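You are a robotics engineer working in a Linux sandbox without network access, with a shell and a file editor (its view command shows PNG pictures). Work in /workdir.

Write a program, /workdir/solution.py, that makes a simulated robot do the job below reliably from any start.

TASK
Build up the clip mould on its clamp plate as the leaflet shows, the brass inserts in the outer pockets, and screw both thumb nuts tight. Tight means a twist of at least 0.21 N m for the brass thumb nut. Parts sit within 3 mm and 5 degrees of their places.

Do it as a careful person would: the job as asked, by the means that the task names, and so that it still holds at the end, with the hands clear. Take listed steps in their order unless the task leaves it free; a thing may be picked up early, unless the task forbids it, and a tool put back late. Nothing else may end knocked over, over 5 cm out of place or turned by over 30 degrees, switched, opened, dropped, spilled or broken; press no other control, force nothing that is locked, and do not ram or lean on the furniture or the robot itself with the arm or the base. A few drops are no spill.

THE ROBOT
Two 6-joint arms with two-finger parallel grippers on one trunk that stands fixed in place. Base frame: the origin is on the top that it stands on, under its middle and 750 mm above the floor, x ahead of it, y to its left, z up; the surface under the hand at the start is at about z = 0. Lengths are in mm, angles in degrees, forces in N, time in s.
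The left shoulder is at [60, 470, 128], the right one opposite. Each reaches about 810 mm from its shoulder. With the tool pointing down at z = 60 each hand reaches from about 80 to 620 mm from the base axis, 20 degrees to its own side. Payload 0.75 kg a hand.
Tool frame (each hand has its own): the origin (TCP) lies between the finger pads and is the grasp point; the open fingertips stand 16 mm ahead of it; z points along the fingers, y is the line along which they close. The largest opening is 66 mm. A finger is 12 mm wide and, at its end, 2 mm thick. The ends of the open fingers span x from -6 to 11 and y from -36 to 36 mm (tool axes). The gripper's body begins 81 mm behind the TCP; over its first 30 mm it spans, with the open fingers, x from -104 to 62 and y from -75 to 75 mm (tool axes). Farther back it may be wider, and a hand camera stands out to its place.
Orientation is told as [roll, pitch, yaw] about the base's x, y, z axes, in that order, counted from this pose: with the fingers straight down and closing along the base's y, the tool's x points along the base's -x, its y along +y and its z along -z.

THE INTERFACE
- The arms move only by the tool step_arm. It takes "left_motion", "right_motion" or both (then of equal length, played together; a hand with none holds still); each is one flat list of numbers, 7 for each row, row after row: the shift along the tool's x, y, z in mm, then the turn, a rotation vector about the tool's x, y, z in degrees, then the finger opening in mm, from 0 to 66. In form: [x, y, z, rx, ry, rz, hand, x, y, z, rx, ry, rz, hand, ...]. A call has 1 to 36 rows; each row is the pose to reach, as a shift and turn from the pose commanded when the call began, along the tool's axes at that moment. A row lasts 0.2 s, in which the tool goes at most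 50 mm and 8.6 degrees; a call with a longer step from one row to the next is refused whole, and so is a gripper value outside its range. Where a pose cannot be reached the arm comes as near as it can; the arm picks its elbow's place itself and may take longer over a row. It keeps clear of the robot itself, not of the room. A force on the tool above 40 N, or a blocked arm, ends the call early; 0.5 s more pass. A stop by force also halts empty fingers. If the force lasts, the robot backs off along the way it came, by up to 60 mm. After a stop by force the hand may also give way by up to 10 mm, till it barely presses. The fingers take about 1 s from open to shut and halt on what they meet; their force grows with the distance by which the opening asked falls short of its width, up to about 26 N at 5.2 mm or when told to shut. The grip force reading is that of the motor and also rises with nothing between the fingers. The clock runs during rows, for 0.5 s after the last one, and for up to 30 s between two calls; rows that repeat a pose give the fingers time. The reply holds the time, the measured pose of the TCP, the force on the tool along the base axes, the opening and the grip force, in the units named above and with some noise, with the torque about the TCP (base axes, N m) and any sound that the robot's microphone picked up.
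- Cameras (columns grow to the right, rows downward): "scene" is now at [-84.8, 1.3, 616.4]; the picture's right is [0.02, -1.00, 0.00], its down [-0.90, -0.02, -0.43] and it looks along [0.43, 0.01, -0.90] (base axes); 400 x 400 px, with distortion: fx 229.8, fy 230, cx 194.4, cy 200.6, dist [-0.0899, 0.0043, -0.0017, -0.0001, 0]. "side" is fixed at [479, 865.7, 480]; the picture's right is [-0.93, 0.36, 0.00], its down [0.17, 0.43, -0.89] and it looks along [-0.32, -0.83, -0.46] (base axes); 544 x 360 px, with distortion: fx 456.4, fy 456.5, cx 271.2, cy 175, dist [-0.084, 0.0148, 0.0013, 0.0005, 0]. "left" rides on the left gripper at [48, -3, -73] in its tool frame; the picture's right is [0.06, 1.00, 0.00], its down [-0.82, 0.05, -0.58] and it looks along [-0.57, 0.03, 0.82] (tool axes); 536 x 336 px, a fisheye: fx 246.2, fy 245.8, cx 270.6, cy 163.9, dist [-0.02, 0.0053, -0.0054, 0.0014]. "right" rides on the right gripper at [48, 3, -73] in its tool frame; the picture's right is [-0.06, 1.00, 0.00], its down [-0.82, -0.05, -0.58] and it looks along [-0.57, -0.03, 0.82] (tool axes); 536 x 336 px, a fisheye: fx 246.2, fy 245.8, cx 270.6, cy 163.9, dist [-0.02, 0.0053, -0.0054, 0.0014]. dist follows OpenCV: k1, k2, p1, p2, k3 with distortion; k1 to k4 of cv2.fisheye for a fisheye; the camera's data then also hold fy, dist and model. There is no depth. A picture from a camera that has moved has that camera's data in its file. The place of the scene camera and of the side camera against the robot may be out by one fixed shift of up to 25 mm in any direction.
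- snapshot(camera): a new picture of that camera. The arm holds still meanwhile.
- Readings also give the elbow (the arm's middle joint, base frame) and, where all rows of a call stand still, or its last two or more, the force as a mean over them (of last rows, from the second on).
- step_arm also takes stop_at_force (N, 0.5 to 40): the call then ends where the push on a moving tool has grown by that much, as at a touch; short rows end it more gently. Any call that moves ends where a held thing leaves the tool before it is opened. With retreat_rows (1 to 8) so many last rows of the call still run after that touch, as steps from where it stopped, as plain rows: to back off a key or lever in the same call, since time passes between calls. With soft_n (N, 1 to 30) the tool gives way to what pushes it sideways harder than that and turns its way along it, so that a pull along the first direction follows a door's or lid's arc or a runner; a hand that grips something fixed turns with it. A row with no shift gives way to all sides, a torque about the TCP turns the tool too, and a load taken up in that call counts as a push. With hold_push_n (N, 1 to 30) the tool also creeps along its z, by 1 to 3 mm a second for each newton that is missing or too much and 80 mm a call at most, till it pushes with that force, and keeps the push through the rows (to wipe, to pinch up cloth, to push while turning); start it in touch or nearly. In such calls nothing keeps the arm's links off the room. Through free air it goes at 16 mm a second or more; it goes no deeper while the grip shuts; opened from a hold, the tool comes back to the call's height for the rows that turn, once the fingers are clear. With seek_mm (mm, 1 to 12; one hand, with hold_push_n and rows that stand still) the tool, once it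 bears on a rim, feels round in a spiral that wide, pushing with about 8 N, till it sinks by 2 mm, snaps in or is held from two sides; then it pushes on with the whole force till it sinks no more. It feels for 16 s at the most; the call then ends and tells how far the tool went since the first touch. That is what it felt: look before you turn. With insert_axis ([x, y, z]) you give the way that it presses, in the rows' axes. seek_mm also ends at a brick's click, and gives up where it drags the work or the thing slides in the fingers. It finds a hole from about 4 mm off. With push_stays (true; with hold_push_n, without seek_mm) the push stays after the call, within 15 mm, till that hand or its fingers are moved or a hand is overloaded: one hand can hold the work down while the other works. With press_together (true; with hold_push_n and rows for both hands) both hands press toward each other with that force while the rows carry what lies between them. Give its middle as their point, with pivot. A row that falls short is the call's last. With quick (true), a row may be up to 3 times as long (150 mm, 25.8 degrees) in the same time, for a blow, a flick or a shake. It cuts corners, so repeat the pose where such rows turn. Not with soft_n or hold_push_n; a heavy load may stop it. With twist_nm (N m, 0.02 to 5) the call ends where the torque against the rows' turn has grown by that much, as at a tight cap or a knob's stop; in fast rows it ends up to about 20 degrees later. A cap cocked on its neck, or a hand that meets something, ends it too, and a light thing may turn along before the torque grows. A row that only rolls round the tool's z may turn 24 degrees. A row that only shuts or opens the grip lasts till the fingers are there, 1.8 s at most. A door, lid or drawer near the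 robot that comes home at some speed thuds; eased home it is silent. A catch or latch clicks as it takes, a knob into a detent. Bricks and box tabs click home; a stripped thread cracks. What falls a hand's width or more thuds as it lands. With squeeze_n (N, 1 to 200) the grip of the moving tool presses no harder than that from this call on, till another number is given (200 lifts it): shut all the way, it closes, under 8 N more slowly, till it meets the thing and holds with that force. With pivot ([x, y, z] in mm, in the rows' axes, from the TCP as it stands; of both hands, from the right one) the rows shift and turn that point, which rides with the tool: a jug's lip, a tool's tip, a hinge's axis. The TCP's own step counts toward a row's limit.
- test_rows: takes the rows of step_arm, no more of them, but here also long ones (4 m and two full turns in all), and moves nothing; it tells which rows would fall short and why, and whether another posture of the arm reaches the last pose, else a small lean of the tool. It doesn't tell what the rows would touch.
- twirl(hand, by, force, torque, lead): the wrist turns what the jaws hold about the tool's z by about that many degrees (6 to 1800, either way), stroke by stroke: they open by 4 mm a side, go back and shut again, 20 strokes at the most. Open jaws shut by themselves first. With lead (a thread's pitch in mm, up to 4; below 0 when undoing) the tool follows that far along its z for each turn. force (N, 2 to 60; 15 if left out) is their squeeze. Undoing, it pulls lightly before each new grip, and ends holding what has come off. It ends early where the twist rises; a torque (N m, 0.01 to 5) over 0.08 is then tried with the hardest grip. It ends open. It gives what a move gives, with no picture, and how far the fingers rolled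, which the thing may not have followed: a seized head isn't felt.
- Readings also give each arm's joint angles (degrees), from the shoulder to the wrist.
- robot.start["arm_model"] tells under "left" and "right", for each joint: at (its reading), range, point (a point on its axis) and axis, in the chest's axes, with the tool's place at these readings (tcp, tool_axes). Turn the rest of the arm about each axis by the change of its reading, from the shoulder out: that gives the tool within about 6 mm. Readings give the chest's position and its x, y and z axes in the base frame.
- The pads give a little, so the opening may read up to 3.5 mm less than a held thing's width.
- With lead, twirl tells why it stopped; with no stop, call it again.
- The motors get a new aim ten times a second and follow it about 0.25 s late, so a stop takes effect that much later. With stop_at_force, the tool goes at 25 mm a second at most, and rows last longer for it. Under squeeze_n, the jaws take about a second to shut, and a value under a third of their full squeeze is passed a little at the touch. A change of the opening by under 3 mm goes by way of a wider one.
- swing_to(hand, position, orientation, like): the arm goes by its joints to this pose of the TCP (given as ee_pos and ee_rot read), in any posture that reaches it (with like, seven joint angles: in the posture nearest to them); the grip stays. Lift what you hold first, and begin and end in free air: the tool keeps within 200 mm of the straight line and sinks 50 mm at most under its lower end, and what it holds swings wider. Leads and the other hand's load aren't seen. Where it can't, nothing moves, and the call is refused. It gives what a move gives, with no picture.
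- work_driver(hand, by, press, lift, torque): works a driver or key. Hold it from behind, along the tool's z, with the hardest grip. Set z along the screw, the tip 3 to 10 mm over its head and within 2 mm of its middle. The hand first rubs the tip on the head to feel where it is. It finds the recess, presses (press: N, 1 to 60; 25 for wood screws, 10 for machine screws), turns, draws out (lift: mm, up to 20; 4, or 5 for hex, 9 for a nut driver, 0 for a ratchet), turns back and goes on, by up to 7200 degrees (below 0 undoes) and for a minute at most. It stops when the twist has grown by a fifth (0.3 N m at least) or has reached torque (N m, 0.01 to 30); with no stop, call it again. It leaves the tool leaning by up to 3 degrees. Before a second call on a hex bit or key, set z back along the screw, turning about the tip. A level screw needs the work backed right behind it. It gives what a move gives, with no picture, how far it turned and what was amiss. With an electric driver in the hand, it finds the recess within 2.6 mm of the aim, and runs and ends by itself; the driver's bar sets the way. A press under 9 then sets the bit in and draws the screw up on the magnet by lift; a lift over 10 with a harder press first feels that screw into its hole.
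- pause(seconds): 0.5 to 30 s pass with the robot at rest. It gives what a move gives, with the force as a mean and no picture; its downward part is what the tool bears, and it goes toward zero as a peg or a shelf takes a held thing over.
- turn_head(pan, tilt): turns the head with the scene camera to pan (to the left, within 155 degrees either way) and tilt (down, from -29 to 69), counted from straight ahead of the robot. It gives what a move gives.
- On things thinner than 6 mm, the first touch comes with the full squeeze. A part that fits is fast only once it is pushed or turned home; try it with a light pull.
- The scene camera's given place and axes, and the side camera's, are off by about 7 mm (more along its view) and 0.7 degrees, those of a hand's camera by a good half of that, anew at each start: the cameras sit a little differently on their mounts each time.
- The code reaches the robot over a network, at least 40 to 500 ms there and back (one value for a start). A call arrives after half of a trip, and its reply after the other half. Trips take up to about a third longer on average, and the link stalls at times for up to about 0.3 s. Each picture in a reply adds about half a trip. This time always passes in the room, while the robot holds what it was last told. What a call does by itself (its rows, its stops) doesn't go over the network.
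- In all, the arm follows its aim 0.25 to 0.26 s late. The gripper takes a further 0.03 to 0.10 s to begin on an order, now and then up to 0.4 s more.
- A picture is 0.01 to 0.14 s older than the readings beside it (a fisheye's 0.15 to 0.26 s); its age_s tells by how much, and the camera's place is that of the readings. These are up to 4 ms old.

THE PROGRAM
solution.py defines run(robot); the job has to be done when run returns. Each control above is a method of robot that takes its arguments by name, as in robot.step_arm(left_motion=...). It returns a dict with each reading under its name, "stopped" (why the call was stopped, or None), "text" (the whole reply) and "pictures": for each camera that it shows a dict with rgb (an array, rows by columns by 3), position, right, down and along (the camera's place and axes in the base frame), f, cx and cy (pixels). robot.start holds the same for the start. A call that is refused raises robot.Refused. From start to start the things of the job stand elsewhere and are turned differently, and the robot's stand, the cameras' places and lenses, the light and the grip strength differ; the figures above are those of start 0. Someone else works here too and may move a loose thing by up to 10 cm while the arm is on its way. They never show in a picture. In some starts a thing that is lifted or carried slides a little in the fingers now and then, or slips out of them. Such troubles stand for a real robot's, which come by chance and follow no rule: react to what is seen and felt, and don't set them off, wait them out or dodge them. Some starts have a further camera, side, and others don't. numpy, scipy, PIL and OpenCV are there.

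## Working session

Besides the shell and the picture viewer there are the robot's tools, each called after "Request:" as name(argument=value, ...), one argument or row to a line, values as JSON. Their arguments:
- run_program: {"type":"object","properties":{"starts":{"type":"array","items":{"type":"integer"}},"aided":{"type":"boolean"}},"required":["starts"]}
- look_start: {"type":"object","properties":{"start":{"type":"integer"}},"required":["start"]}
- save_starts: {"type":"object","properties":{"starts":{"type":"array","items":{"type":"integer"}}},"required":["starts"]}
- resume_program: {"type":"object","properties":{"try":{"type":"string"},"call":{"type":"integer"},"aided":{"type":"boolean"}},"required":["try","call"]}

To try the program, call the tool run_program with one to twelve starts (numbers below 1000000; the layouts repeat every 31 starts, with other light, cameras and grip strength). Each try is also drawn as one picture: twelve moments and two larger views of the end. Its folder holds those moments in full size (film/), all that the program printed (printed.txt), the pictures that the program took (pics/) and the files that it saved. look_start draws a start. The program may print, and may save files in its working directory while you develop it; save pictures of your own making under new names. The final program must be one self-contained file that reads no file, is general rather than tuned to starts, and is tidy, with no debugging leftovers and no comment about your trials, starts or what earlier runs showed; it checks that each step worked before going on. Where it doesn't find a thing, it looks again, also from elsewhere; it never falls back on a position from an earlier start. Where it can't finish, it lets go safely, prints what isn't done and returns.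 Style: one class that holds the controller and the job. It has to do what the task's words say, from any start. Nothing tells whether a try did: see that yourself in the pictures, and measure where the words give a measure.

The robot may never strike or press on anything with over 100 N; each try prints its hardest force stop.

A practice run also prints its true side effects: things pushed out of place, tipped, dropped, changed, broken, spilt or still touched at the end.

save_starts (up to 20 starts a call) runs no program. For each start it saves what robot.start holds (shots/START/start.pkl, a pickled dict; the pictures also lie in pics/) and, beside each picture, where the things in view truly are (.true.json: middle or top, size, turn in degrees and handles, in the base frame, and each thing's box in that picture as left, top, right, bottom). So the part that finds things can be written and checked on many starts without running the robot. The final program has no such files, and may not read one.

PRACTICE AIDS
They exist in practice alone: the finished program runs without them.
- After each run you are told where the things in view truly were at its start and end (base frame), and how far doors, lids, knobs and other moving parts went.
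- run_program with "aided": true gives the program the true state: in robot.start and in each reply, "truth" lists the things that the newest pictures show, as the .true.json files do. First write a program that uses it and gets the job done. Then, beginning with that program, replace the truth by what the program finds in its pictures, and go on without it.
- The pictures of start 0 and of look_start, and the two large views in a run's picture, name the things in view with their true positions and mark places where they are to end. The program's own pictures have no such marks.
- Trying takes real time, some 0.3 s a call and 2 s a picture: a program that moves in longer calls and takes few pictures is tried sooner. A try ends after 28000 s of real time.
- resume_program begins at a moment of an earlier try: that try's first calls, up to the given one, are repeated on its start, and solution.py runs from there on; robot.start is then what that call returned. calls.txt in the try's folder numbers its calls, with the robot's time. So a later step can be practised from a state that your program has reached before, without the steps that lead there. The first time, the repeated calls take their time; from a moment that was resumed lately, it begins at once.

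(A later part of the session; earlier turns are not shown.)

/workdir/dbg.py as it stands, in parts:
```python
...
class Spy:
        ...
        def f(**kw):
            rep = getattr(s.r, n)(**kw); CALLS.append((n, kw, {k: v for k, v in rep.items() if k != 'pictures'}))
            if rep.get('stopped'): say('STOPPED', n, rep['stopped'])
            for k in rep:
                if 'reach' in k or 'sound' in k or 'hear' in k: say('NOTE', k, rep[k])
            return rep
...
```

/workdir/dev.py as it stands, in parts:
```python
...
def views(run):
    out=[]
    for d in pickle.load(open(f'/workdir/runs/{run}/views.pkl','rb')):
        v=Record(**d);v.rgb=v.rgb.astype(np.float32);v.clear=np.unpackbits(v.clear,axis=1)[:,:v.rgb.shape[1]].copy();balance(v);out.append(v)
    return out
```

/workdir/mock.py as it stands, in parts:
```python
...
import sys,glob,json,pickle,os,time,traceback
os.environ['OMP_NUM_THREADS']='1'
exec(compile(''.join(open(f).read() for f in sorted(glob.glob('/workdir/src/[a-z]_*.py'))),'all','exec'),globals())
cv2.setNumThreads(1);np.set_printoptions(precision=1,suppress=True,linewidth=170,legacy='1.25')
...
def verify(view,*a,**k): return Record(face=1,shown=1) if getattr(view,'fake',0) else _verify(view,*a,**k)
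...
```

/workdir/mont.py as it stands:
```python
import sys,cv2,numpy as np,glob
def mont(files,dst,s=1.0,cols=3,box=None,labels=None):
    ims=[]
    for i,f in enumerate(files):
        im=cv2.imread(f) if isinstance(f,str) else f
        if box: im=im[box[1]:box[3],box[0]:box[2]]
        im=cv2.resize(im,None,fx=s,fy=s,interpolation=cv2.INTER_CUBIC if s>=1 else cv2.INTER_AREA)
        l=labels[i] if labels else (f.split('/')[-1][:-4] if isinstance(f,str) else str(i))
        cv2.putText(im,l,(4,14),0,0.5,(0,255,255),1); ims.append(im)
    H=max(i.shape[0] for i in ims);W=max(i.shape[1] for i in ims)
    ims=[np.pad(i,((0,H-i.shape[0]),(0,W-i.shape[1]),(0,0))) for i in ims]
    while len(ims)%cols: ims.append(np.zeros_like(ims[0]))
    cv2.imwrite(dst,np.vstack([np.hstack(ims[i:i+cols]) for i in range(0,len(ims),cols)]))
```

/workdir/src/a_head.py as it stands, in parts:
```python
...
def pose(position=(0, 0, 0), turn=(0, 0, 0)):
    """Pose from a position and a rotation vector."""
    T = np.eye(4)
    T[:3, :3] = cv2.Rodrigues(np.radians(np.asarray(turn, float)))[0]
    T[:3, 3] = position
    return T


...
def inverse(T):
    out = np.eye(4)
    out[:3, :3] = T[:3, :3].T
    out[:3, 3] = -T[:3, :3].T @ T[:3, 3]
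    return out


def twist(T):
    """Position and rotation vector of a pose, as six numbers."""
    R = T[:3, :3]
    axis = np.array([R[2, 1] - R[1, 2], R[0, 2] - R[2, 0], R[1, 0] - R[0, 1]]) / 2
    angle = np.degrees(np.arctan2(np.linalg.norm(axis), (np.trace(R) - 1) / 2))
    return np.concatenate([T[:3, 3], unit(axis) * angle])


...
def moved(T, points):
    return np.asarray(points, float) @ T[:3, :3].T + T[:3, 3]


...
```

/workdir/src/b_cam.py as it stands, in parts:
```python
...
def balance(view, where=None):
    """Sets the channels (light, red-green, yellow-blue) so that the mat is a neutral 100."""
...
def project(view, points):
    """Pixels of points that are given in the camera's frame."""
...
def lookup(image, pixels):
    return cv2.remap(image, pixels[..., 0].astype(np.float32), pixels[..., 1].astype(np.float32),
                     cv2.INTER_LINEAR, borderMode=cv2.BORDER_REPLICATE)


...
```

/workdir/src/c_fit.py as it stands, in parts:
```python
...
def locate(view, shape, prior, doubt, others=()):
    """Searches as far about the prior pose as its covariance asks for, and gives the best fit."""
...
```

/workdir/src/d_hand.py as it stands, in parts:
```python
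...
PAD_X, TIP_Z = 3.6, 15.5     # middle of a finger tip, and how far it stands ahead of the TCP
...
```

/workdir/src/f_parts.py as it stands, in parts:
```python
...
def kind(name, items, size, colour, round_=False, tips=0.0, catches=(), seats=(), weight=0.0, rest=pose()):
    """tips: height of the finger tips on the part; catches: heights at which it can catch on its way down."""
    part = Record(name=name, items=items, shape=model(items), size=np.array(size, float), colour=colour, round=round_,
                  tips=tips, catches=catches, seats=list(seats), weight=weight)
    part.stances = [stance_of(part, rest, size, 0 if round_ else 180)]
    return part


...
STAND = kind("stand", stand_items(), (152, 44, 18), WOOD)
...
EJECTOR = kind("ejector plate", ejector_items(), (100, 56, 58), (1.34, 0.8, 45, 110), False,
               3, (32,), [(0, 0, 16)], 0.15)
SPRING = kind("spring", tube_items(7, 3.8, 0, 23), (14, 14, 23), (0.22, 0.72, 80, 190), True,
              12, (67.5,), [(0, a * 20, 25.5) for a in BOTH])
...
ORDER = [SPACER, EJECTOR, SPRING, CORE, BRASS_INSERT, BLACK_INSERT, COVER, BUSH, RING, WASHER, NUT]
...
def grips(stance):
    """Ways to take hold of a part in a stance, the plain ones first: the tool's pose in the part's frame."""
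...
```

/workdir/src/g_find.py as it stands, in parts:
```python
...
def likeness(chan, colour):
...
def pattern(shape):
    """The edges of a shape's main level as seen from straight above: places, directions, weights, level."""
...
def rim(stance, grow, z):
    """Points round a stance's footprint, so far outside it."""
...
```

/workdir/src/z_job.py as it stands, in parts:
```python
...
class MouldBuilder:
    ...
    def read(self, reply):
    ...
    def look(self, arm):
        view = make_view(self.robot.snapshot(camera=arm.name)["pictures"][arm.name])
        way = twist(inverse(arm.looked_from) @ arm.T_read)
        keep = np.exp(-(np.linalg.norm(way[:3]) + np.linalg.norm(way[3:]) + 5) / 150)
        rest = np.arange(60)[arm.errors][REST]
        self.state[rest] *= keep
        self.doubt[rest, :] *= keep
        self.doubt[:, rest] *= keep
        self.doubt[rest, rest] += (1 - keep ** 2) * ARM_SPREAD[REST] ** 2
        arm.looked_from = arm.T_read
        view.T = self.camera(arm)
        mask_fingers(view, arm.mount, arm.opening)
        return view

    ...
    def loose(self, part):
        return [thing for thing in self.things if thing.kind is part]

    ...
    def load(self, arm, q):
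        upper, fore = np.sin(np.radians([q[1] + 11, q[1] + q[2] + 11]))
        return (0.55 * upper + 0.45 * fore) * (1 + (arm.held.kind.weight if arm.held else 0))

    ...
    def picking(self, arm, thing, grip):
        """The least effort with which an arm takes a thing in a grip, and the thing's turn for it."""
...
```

```bash
cd /workdir && sed -n '/===== ejector/,$p' runs/021_start11/dbg.txt | cut -c1-250 | grep -v "fit 142\|fit 86" | head -120
```

```text
[93 305s] ===== ejector plate
[93 305s] plan ejector plate left [174. 145.] cost 0.2 w 56.0 lean 0 turn 180 (0, 0, 16) up True
[95 310s]   fit 438 moved [-1.2 -0.3  1.3  0.1  0.1  0. ] share 0.79 n 193 rms 0.33 stray 1.5
[95 317s] plan ejector plate left [175. 144.] cost 0.4 w 56.0 lean 0 turn 180 (0, 0, 16) up True
[97 325s]   fit 438 moved [ 0.2 -0.1  0.1 -0.1 -0.1 -0.1] share 0.78 n 195 rms 0.35 stray 0.6
[98 327s] gripping at [ 0.35 -0.55 -0.4  -0.18  0.08 -0.22]
[99 329s] opening 55.5 56.0
[101 332s]   fit 438 moved [-0.4  0.1  0.3 -0.  -0.2 -0.2] share 0.73 n 160 rms 0.38 stray 0.6
[101 333s]   fit 438 moved [-0.4  0.1  0.3 -0.  -0.2 -0.2] share 0.73 n 159 rms 0.37 stray 0.2
[101 333s] held [ 3.18 -0.01 18.74  0.09  0.3   0.15] seating 4.1 turn 180 best 4.2 left
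[103 339s]   fit 438 moved [ 0.1 -0.  -0.1 -0.1  0.  -0. ] share 0.72 n 157 rms 0.37 stray 0.2
[103 340s]   fit 438 moved [ 0.1 -0.  -0.1 -0.1  0.  -0. ] share 0.72 n 156 rms 0.37 stray 0.1
[103 340s]   fit 1172 moved [ 0.1 -0.1 -0.2  0.  -0.   0. ] share 0.80 n 11 rms 0.46 stray 0.3
[103 340s]   fit 1172 moved [ 0.8 -0.2 -0.   0.  -0.   0. ] share 0.80 n 11 rms 0.47 stray 0.2
[103 340s] seen False [ 2.18 -0.04 54.73 -0.17  0.36  0.28]
[109 362s]   fit 438 moved [ 0.1  0.  -0.1  0.1 -0.1 -0. ] share 0.76 n 166 rms 0.40 stray 0.2
[109 363s]   fit 438 moved [ 0.1  0.  -0.2  0.1 -0.1 -0. ] share 0.76 n 165 rms 0.39 stray 0.1
[109 363s]   fit 1172 moved [-1.2  2.5 -0.  -0.   0.  -0.8] share 0.79 n 26 rms 0.28 stray 0.6
[109 363s] seen True [-1.03  3.61 50.88  0.07 -0.04  0.98]
[111 367s]   fit 438 moved [ 0.8 -0.1  2.2 -0.1  0.9  0.5] share 0.41 n 90 rms 0.50 stray 2.5
[111 367s]   fit 438 moved [-0.8 -0.3 -0.7 -0.5  8.6  0.5] share 0.64 n 150 rms 0.40 stray 1.6
[111 367s]   fit 1172 moved [-7.5  0.6 -0.7 -0.1 -0.1 -0.2] share 0.90 n 114 rms 0.40 stray 4.3
[111 367s] seen True [-6.98  1.76 26.55 -0.09  8.09  0.96]
[113 372s] settled [ 0.66  0.02 21.42  0.18 -0.05 -0.07]
[114 374s] at 16.0 [ 0.61  0.2  13.33  0.1   0.02 -0.07]
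[115 376s] STOPPED step_arm stopped in row 4 (left hand): the force on the tool passed its limit at 53 N (the readings are from after the stop); the commanded pose is now the measured one
[115 376s] MISHAP RuntimeError('stopped in row 4 (left hand): the force on the tool passed its limit at 53 N (the readings are from after the stop); the commanded pose is now the measured one')
[117 381s] held [ 0.82  0.14 20.02  0.55 -8.2  -0.3 ] seating 8.2 turn 180 best 4.2 left
[119 385s]   fit 438 moved [-0.1  0.1  2.2 -0.1  1.4  0.5] share 0.41 n 97 rms 0.48 stray 2.5
[119 385s]   fit 438 moved [-1.5  0.2  1.1  0.1  6.3  0.6] share 0.71 n 164 rms 0.35 stray 1.2
[119 385s]   fit 1172 moved [ 0.  -0.2 -0.1  0.  -0.   0. ] share 0.65 n 10 rms 0.38 stray 0.5
[119 385s]   fit 1172 moved [ 0.6 -0.3 -0.   0.  -0.   0. ] share 0.71 n 11 rms 0.45 stray 0.2
[119 385s] seen False [-1.77  1.27 53.33  0.29  6.73  1.3 ]
[125 407s] MISHAP RuntimeError('it is not between the fingers as it should be')
[129 414s]   fit 1172 moved [-8.3  3.3 -0.2  0.  -0.1 -0.9] share 0.88 n 219 rms 0.36 stray 1.0
[129 414s]   fit 438 moved [-0.3 -0.   0.3  0.1  1.2  0.2] share 0.88 n 161 rms 0.36 stray 0.9
[129 414s]   fit 438 moved [ 0.2  1.9 -0.   2.8  0.1  0.6] share 0.44 n 99 rms 0.49 stray 2.7
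[129 414s] inspect ejector plate 0.88 161 [-0.26 -0.05  0.31  0.06  1.19  0.18]
[129 414s] CHECKPOINT ejector0
[129 414s] ===== spring
[129 414s] plan spring left [385. 602.] cost 0.0 w 14.0 lean 0 turn 30 (0, -20, 25.5) up True
[131 421s]   fit 71 moved [-0.5  0.3  0.2  0.  -0.   0. ] share 0.97 n 42 rms 0.30 stray 0.2
[131 426s] plan spring left [384. 602.] cost 0.0 w 14.0 lean 0 turn 30 (0, -20, 25.5) up True
[133 432s]   fit 71 moved [-0.1 -0.2  0.5  0.  -0.   0. ] share 0.97 n 49 rms 0.27 stray 0.4
[133 435s] MISHAP RuntimeError('it is not where it was')
[134 439s] plan spring left [231. 589.] cost 0.0 w 14.0 lean 0 turn 30 (0, -20, 25.5) up True
[136 442s]   fit 71 moved [-1.1 -1.7 -0.   0.  -0.   0. ] share 0.98 n 42 rms 0.28 stray 0.2
[136 449s] plan spring left [230. 587.] cost 0.0 w 14.0 lean 0 turn 30 (0, -20, 25.5) up True
[138 454s]   fit 71 moved [-0.4 -0.2  0.3  0.  -0.   0. ] share 0.90 n 45 rms 0.30 stray 0.6
[138 456s] MISHAP RuntimeError('it is not where it was')
[141 466s] plan spring left [229. 587.] cost 0.0 w 14.0 lean 0 turn 30 (0, -20, 25.5) up True
[143 472s]   fit 71 moved [ 0.4  0.5  0.   0.  -0.  -0. ] share 0.98 n 42 rms 0.31 stray 0.1
[143 478s] plan spring left [230. 587.] cost 0.0 w 14.0 lean 0 turn 30 (0, -20, 25.5) up True
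[145 484s]   fit 71 moved [-0.  -0.3  0.2  0.  -0.  -0. ] share 0.97 n 49 rms 0.29 stray 0.5
[145 486s] MISHAP RuntimeError('it is not where it was')
[146 490s] plan spring left [388. 602.] cost 16.9 w 14.0 lean 45 turn 0 (0, -20, 25.5) up False
[146 490s] MISHAP RuntimeError('a place is out of reach')
[147 493s] plan spring left [388. 602.] cost 16.9 w 14.0 lean 45 turn 0 (0, -20, 25.5) up False
[147 493s] MISHAP RuntimeError('a place is out of reach')
[148 495s] plan spring left [388. 602.] cost 16.9 w 14.0 lean 45 turn 0 (0, -20, 25.5) up False
[148 495s] MISHAP RuntimeError('a place is out of reach')
[149 497s] plan spring left [388. 602.] cost 16.9 w 14.0 lean 45 turn 0 (0, -20, 25.5) up False
[149 497s] MISHAP RuntimeError('a place is out of reach')
[150 499s] plan spring left [388. 602.] cost 16.9 w 14.0 lean 45 turn 0 (0, -20, 25.5) up False
[150 499s] MISHAP RuntimeError('a place is out of reach')
[151 501s] plan spring left [388. 602.] cost 16.9 w 14.0 lean 45 turn 0 (0, -20, 25.5) up False
[151 501s] MISHAP RuntimeError('a place is out of reach')
[152 503s] plan spring left [388. 602.] cost 16.9 w 14.0 lean 45 turn 0 (0, -20, 25.5) up False
[152 503s] MISHAP RuntimeError('a place is out of reach')
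[152 503s] END RuntimeError(RuntimeError('a place is out of reach'))
```

```bash
cd /workdir && python ov.py 021_start4 93,112 1.5 60,0,480,300 2 && cp v/a.png v/b.png && python ov.py 021_start0 116,131,133,142,144,110 1.5 60,0,480,300 2
```

```text
(no output)
```

View /workdir/v/b.png

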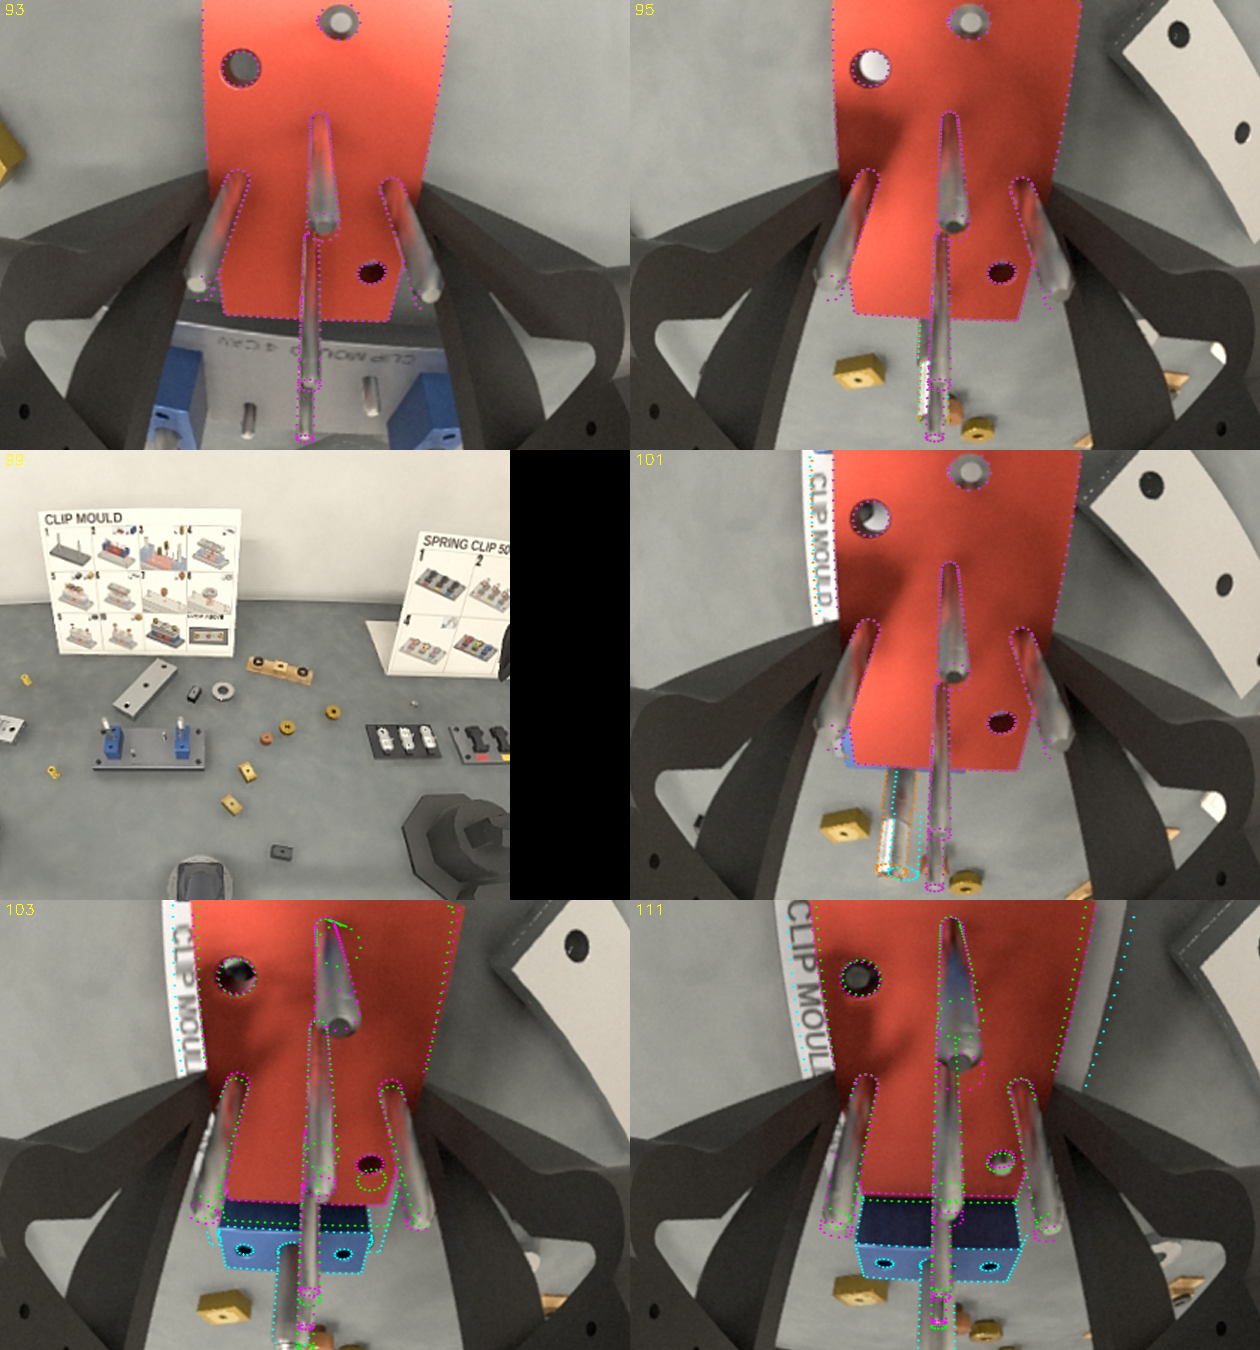

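View /workdir/v/a.png

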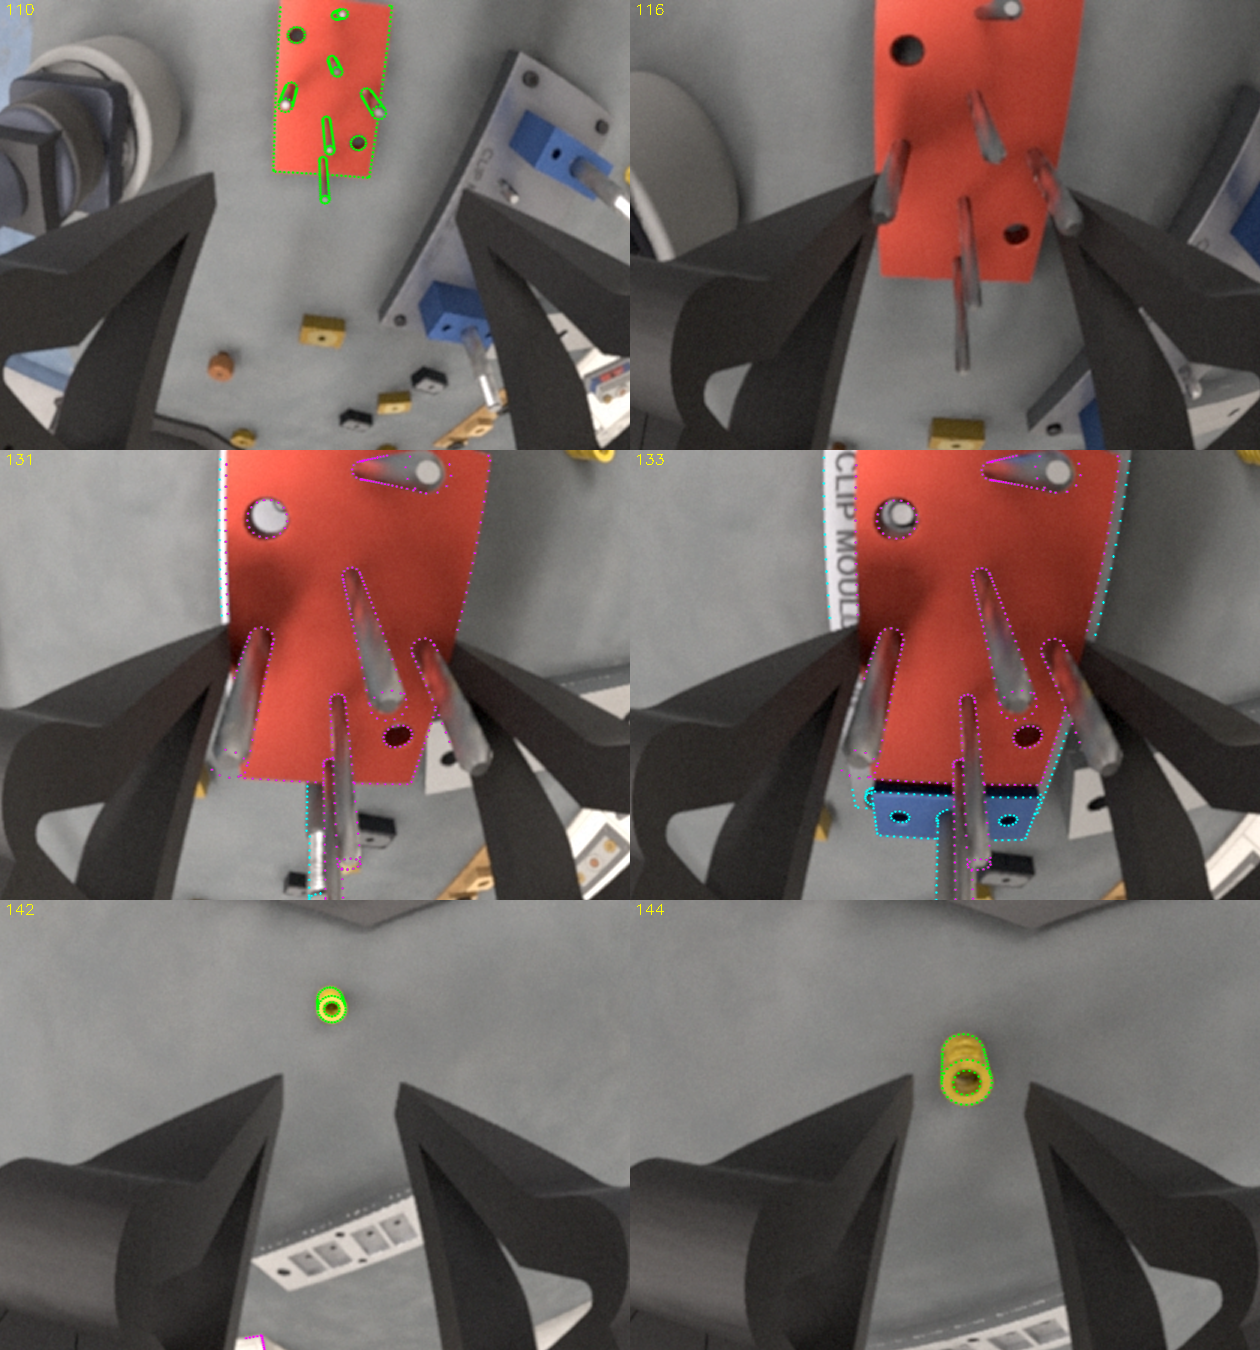

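```bash
cd /workdir && cat dev.py; cat > off.py <<'E'
"""offline helpers: load sources, checkpoints and views of a run"""
import sys,glob,json,pickle,os,time
os.environ.setdefault('OMP_NUM_THREADS','1')
exec(compile(''.join(open(f).read() for f in sorted(glob.glob('/workdir/src/[a-z]_*.py'))),'all','exec'),globals())
np.set_printoptions(precision=2,suppress=True,linewidth=170,legacy='1.25')
def say(*a): print(*a)
def checkpoint(*a,**k): pass
class _U(pickle.Unpickler):
    def persistent_load(s, p):
        k = (ORDER + [STAND])[p[0]]
        return k if p[1] < 0 else k.stances[p[1]]
def cp(run,name):
    n,d,extra=_U(open(f'/workdir/runs/{run}/cp_{name}.pkl','rb')).load();b=MouldBuilder.__new__(MouldBuilder);b.__dict__.update(d);return b
def view_at(run,call):
    from PIL import Image
    C,F=pickle.load(open(f'/workdir/runs/{run}/log.pkl','rb'))
    fs={int(f.split('/')[-1].split('_')[0]):f for f in glob.glob(f'/workdir/runs/{run}/pics/*.png')}
    snaps=[i+1 for i,c in enumerate(C) if c[0]=='snapshot'];keys=sorted(k for k in fs if k>0)[-len(snaps):]
    d=[v for v in pickle.load(open(f'/workdir/runs/{run}/views.pkl','rb')) if v['call']==call][-1]
    v=Record(**d);v.rgb=np.asarray(Image.open(fs[keys[snaps.index(call)]]).convert('RGB'),np.float32)
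    v.clear=np.unpackbits(v.clear,axis=1)[:,:v.rgb.shape[1]].copy();balance(v);v.fits=[f for f in F if f[0]==call]
    return v
def snaps_of(run):
    C,F=pickle.load(open(f'/workdir/runs/{run}/log.pkl','rb'))
    return [i+1 for i,c in enumerate(C) if c[0]=='snapshot' and c[1]['camera']!='scene']
E
python - <<'E'
from off import *
for run,calls in (('021_start0',(142,144)),('021_start11',(131,133,136,138))):
  for c in calls:
    v=view_at(run,c);T=v.T@v.fits[0][3]
    for g,z in ((-1.8,23),(-3,23),(0,12)):
        px=project(v,moved(inverse(v.T)@T,rim(SPRING.stances[0],g,z)));ch=lookup(v.chan,px[None])[0]
        print(run,c,g,z,np.median(ch[:,0]).round(),np.median(ch[:,1:]/ch[:,:1],0),np.median(likeness(ch,SPRING.colour)).round(2),end=' | ')
    print(pattern(SPRING.shape)[3],verify(v,SPRING.stances[0],T).face)
b=cp('021_start0','ejector0')
print([(t.kind.name,t.T[:2,3].round()) for t in b.things],[T[:2,3] for s,T in b.leaflets])
for t in b.loose(SPRING):
    for arm in b.arms: print(t.T[:2,3],arm.name,[b.picking(arm,t,g) for g in grips(t.stance)])
E
```

```text
import sys,glob,json,pickle,os
def _load():
    src=''.join(open(f).read() for f in sorted(glob.glob('/workdir/src/[a-y]_*.py')))
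    exec(compile(src,'all','exec'),globals())
_load()
from mont import mont
def pic(f):
    d=json.load(open(f[:-4]+'.json')); d['rgb']=cv2.imread(f)[...,::-1]; return d
def draw(view,items,s=3,box=None,gamma=0.8):
    im=(255*(view.rgb[...,::-1]/255.)**gamma).astype(np.uint8)
    im=im.copy(); im[view.clear==0]=(im[view.clear==0]*0.75+np.array([30,0,0])).astype(np.uint8)
    im=cv2.resize(im,None,fx=s,fy=s,interpolation=cv2.INTER_CUBIC); allp=[]
    for k,(sh,T,oth) in enumerate(items):
        o=outline(view,sh,T,oth); allp.append(o.pixels)
        for p,w in zip(o.pixels,o.weight):
            cv2.circle(im,tuple(int(round(x*16)) for x in (p+.5)*s-.5),16,[(0,255,0),(255,0,255),(255,255,0),(0,128,255)][k%4] if w>0.29 else (0,0,255),-1,cv2.LINE_AA,4)
    if box=='auto':
        p=np.vstack(allp)
        if len(p)==0: return im
        lo=np.maximum(p.min(0)-12,0);hi=p.max(0)+12; box=[*lo,*hi]
    if box is not None: im=im[int(box[1]*s):int(box[3]*s),int(box[0]*s):int(box[2]*s)]
    return im
np.set_printoptions(precision=2,suppress=True,linewidth=170)
def tool(rep,h):
    T=np.eye(4);T[:3,:3]=Rotation.from_euler('xyz',rep[h+'_ee_rot'],degrees=True).as_matrix()@DOWN[:3,:3];T[:3,3]=rep[h+'_ee_pos'];return T
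def calib(d,h):
    v=make_view(d['pictures'][h]);C=inverse(tool(d,h))@v.T
    r=locate(v,finger_model(d[h+'_opening']),inverse(C),(4,4,4,.25,.25,.25))
    return C,inverse(r.T)
def refine(build,q,data,sig,reaches=(4,3,2,2,2),names=None):
    """data: list of [view,T]; joint dims+poses"""
    q=np.array(q,float);q0=q.copy();n=len(q)
    for reach in reaches:
        rows=[];rs=[]
        m=build(q);ms=[]
        for k in range(n):
            d=q.copy();d[k]+=1e-4;ms.append(build(d))
        for i,(v,T) in enumerate(data):
            o=outline(v,m,T);wh,me=edge_candidates(v,o,reach)
            vote=me/(1+(wh/(reach/3))**2)**2;p=vote.argmax(1);wh=wh[np.arange(len(p)),p];w=np.sqrt(vote.max(1)*o.weight)
            J=np.zeros((len(p),n+6*len(data)))
            for k in range(n):
                o2=outline(v,ms[k],T)
                if len(o2.pixels)==len(o.pixels): J[:,k]=np.clip(((o2.pixels-o.pixels)*o.normal).sum(1)/1e-4,-20,20)
            J[:,n+6*i:n+6*i+6]=pixel_jacobian(v,o,T)
            rows.append(J*w[:,None]);rs.append(wh*w)
        J=np.vstack(rows)/.4;r=np.concatenate(rs)/.4
        S=np.r_[1/np.array(sig,float)**2,np.full(6*len(data),.02)]
        H=J.T@J+np.diag(S);x=np.linalg.solve(H,J.T@r-S*np.r_[q-q0,np.zeros(6*len(data))])
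        q=q+x[:n]
        for i,d in enumerate(data): y=x[n+6*i:n+6*i+6];d[1]=d[1]@pose(y[:3],y[3:])
    sd=np.sqrt(np.diag(np.linalg.inv(H)))[:n]
    print('  '.join(f'{a}={b:.2f}({c:.2f})' for a,b,c in zip(names.split(),q,sd)),'rms',r.std()*.4)
    return q
def views(run):
    out=[]
    for d in pickle.load(open(f'/workdir/runs/{run}/views.pkl','rb')):
        v=Record(**d);v.rgb=v.rgb.astype(np.float32);v.clear=np.unpackbits(v.clear,axis=1)[:,:v.rgb.shape[1]].copy();balance(v);out.append(v)
    return out
021_start0 142 -1.8 23 147.0 [0.19 0.84] 0.74 | 021_start0 142 -3 23 106.0 [0.26 0.98] 0.28 | 021_start0 142 0 12 122.0 [0.23 0.85] 0.63 | 23.0 0.7559807300567627
021_start0 144 -1.8 23 117.0 [0.31 1.03] 0.15 | 021_start0 144 -3 23 81.0 [0.36 1.1 ] 0.04 | 021_start0 144 0 12 90.0 [0.31 0.98] 0.21 | 23.0 0.15209199488162994
021_start11 131 -1.8 23 145.0 [0.07 0.69] 0.63 | 021_start11 131 -3 23 110.0 [0.16 0.83] 0.71 | 021_start11 131 0 12 126.0 [0.12 0.71] 0.66 | 23.0 0.6266475915908813
021_start11 133 -1.8 23 114.0 [0.31 1.02] 0.18 | 021_start11 133 -3 23 79.0 [0.35 1.1 ] 0.05 | 021_start11 133 0 12 109.0 [0.31 0.98] 0.21 | 23.0 0.19164174795150757
021_start11 136 -1.8 23 146.0 [0.12 0.68] 0.8 | 021_start11 136 -3 23 104.0 [0.16 0.81] 0.82 | 021_start11 136 0 12 129.0 [0.13 0.68] 0.73 | 23.0 0.7771607041358948
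021_start11 138 -1.8 23 113.0 [0.31 1.04] 0.14 | 021_start11 138 -3 23 73.0 [0.35 1.13] 0.03 | 021_start11 138 0 12 103.0 [0.31 1.03] 0.13 | 23.0 0.14569994807243347
[('core plate', array([366., 326.])), ('spring', array([186., 392.])), ('thumb nut', array([ 154., -364.])), ('black insert', array([ 269., -275.])), ('black insert', array([ 311., -176.])), ('sprue bush', array([ 109., -203.])), ('cover plate', array([400., -78.])), ('stand', array([ 439., -270.])), ('locating ring', array([ 452., -415.])), ('thumb nut', array([ 346., -359.])), ('washer', array([ 437., -321.])), ('washer', array([ 442., -218.])), ('brass insert', array([ 296., -224.])), ('brass insert', array([ 183., -133.])), ('spring', array([379.,  81.]))] [array([508.27, -64.78]), array([ 476.99, -540.42])]
[186.14 391.55] left [(0.012786508164419766, 330), (3.0101433372684974, 330), (4.379476278110092, 90), (6.258579113465428, 330), (7.064243119432669, 210), (11.270838635838214, 300), (12.66860778814803, 240)]
[186.14 391.55] right [(inf, 0), (inf, 0), (inf, 0), (inf, 0), (inf, 0), (inf, 0), (inf, 0)]
[378.68  81.04] left [(inf, 0)]
[378.68  81.04] right [(inf, 0)]
```

```bash
cd /workdir && python - <<'E'
from off import *
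b=cp('021_start4','spacer0');arm=b.arms[0]
for c in (103,111,149,153):
    v=view_at('021_start4',c)
    prev=view_at('021_start4',101 if c<120 else 138).fits[1][3]
    pads = inverse(prev) @ inverse(arm.mount) @ pose((PAD_X, 0, TIP_Z - 4))
    for tilt in (-27,-18,-9,0,9,18,27):
        t0=time.time()
        T=prev@pads@pose(turn=(0,tilt,0))@inverse(pads)
        J = np.array([twist(pads @ pose(step[:3], step[3:]) @ inverse(pads)) for step in np.eye(6) * 0.01]).T / 0.01
        r=locate(v,EJECTOR.shape,T,J@np.diag(np.square((3.5, 0.8, 3.5, 1.5, 3, 1.5)))@J.T)
        print(c,tilt,round(r.share,2),round(r.rms,2),twist(inverse(prev@pads)@r.T@pads),round(time.time()-t0,1))
E
python ov.py 021_start4 149,153 2 60,0,480,336 2
```

```text
103 -27 0.26 0.49 [  4.83  -0.19   3.25   0.23 -22.91  -0.18] 0.3
103 -18 0.31 0.52 [ -0.18   0.     5.08   0.11 -17.32  -0.04] 0.2
103 -9 0.36 0.43 [-1.81 -0.23 -0.98 -0.15 -4.82 -0.97] 0.3
103 0 0.4 0.49 [-0.98 -0.2  -5.22  0.33  0.1  -0.05] 0.3
103 9 0.71 0.41 [ 0.15 -0.   -0.23  0.18  9.23 -0.12] 0.2
103 18 0.47 0.51 [ 0.68  0.44 -1.78 -0.67 13.29  0.99] 0.2
103 27 0.29 0.44 [ 2.41  0.19  5.63 -0.33 23.68 -0.05] 0.2
111 -27 0.31 0.44 [ -5.28   1.19   5.93  -0.12 -24.22  -0.87] 0.3
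111 -18 0.3 0.43 [  0.1   -0.01  -0.78   0.2  -19.19  -0.73] 0.2
111 -9 0.39 0.51 [-1.37 -0.43 -7.85  0.49 -5.36 -1.06] 0.3
111 0 0.43 0.41 [-0.91 -0.07 -9.71  0.26 -3.33 -1.06] 0.3
111 9 0.65 0.41 [ 0.58 -0.11 -0.55  0.4  12.22 -1.14] 0.2
111 18 0.64 0.35 [ 0.36 -0.14 -0.64  0.58 12.72 -1.26] 0.2
111 27 0.29 0.52 [ 2.55 -0.43  2.05 -0.03 23.62  0.85] 0.2
149 -27 0.21 0.41 [  1.34  -0.15   0.06  -0.56 -25.27  -0.73] 0.3
149 -18 0.31 0.46 [ -0.36   0.32  -0.23  -0.1  -17.59  -1.06] 0.2
149 -9 0.31 0.43 [-0.17  0.39 -5.73  0.72 -8.46 -0.54] 0.3
149 0 0.37 0.43 [-1.13 -1.17 -8.86  0.92 -2.79 -0.45] 0.3
149 9 0.69 0.39 [ 0.9  -0.21 -0.89  0.36 12.76 -2.4 ] 0.2
149 18 0.48 0.45 [ 1.05 -0.04 -1.61 -0.1  13.81 -1.98] 0.2
149 27 0.3 0.5 [ 2.54 -0.69  2.96 -1.02 23.88 -0.37] 0.2
153 -27 0.24 0.46 [ -0.16  -0.55   0.32   0.18 -27.49  -1.2 ] 0.3
153 -18 0.28 0.5 [ -0.62   0.    -6.62  -0.72 -14.32  -0.39] 0.2
153 -9 0.28 0.44 [ 1.51 -0.56 -7.82 -0.37 -9.16 -0.28] 0.2
153 0 0.37 0.51 [-0.4  -0.33 -2.25 -0.78  3.9  -0.1 ] 0.3
153 9 0.7 0.35 [ 1.08 -0.08 -0.74  0.43 12.89 -2.47] 0.2
153 18 0.44 0.47 [ 1.11  0.   -1.23 -0.48 14.66 -1.8 ] 0.3
153 27 0.3 0.47 [ 2.39 -0.88  3.56 -0.11 23.63 -0.21] 0.2
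```

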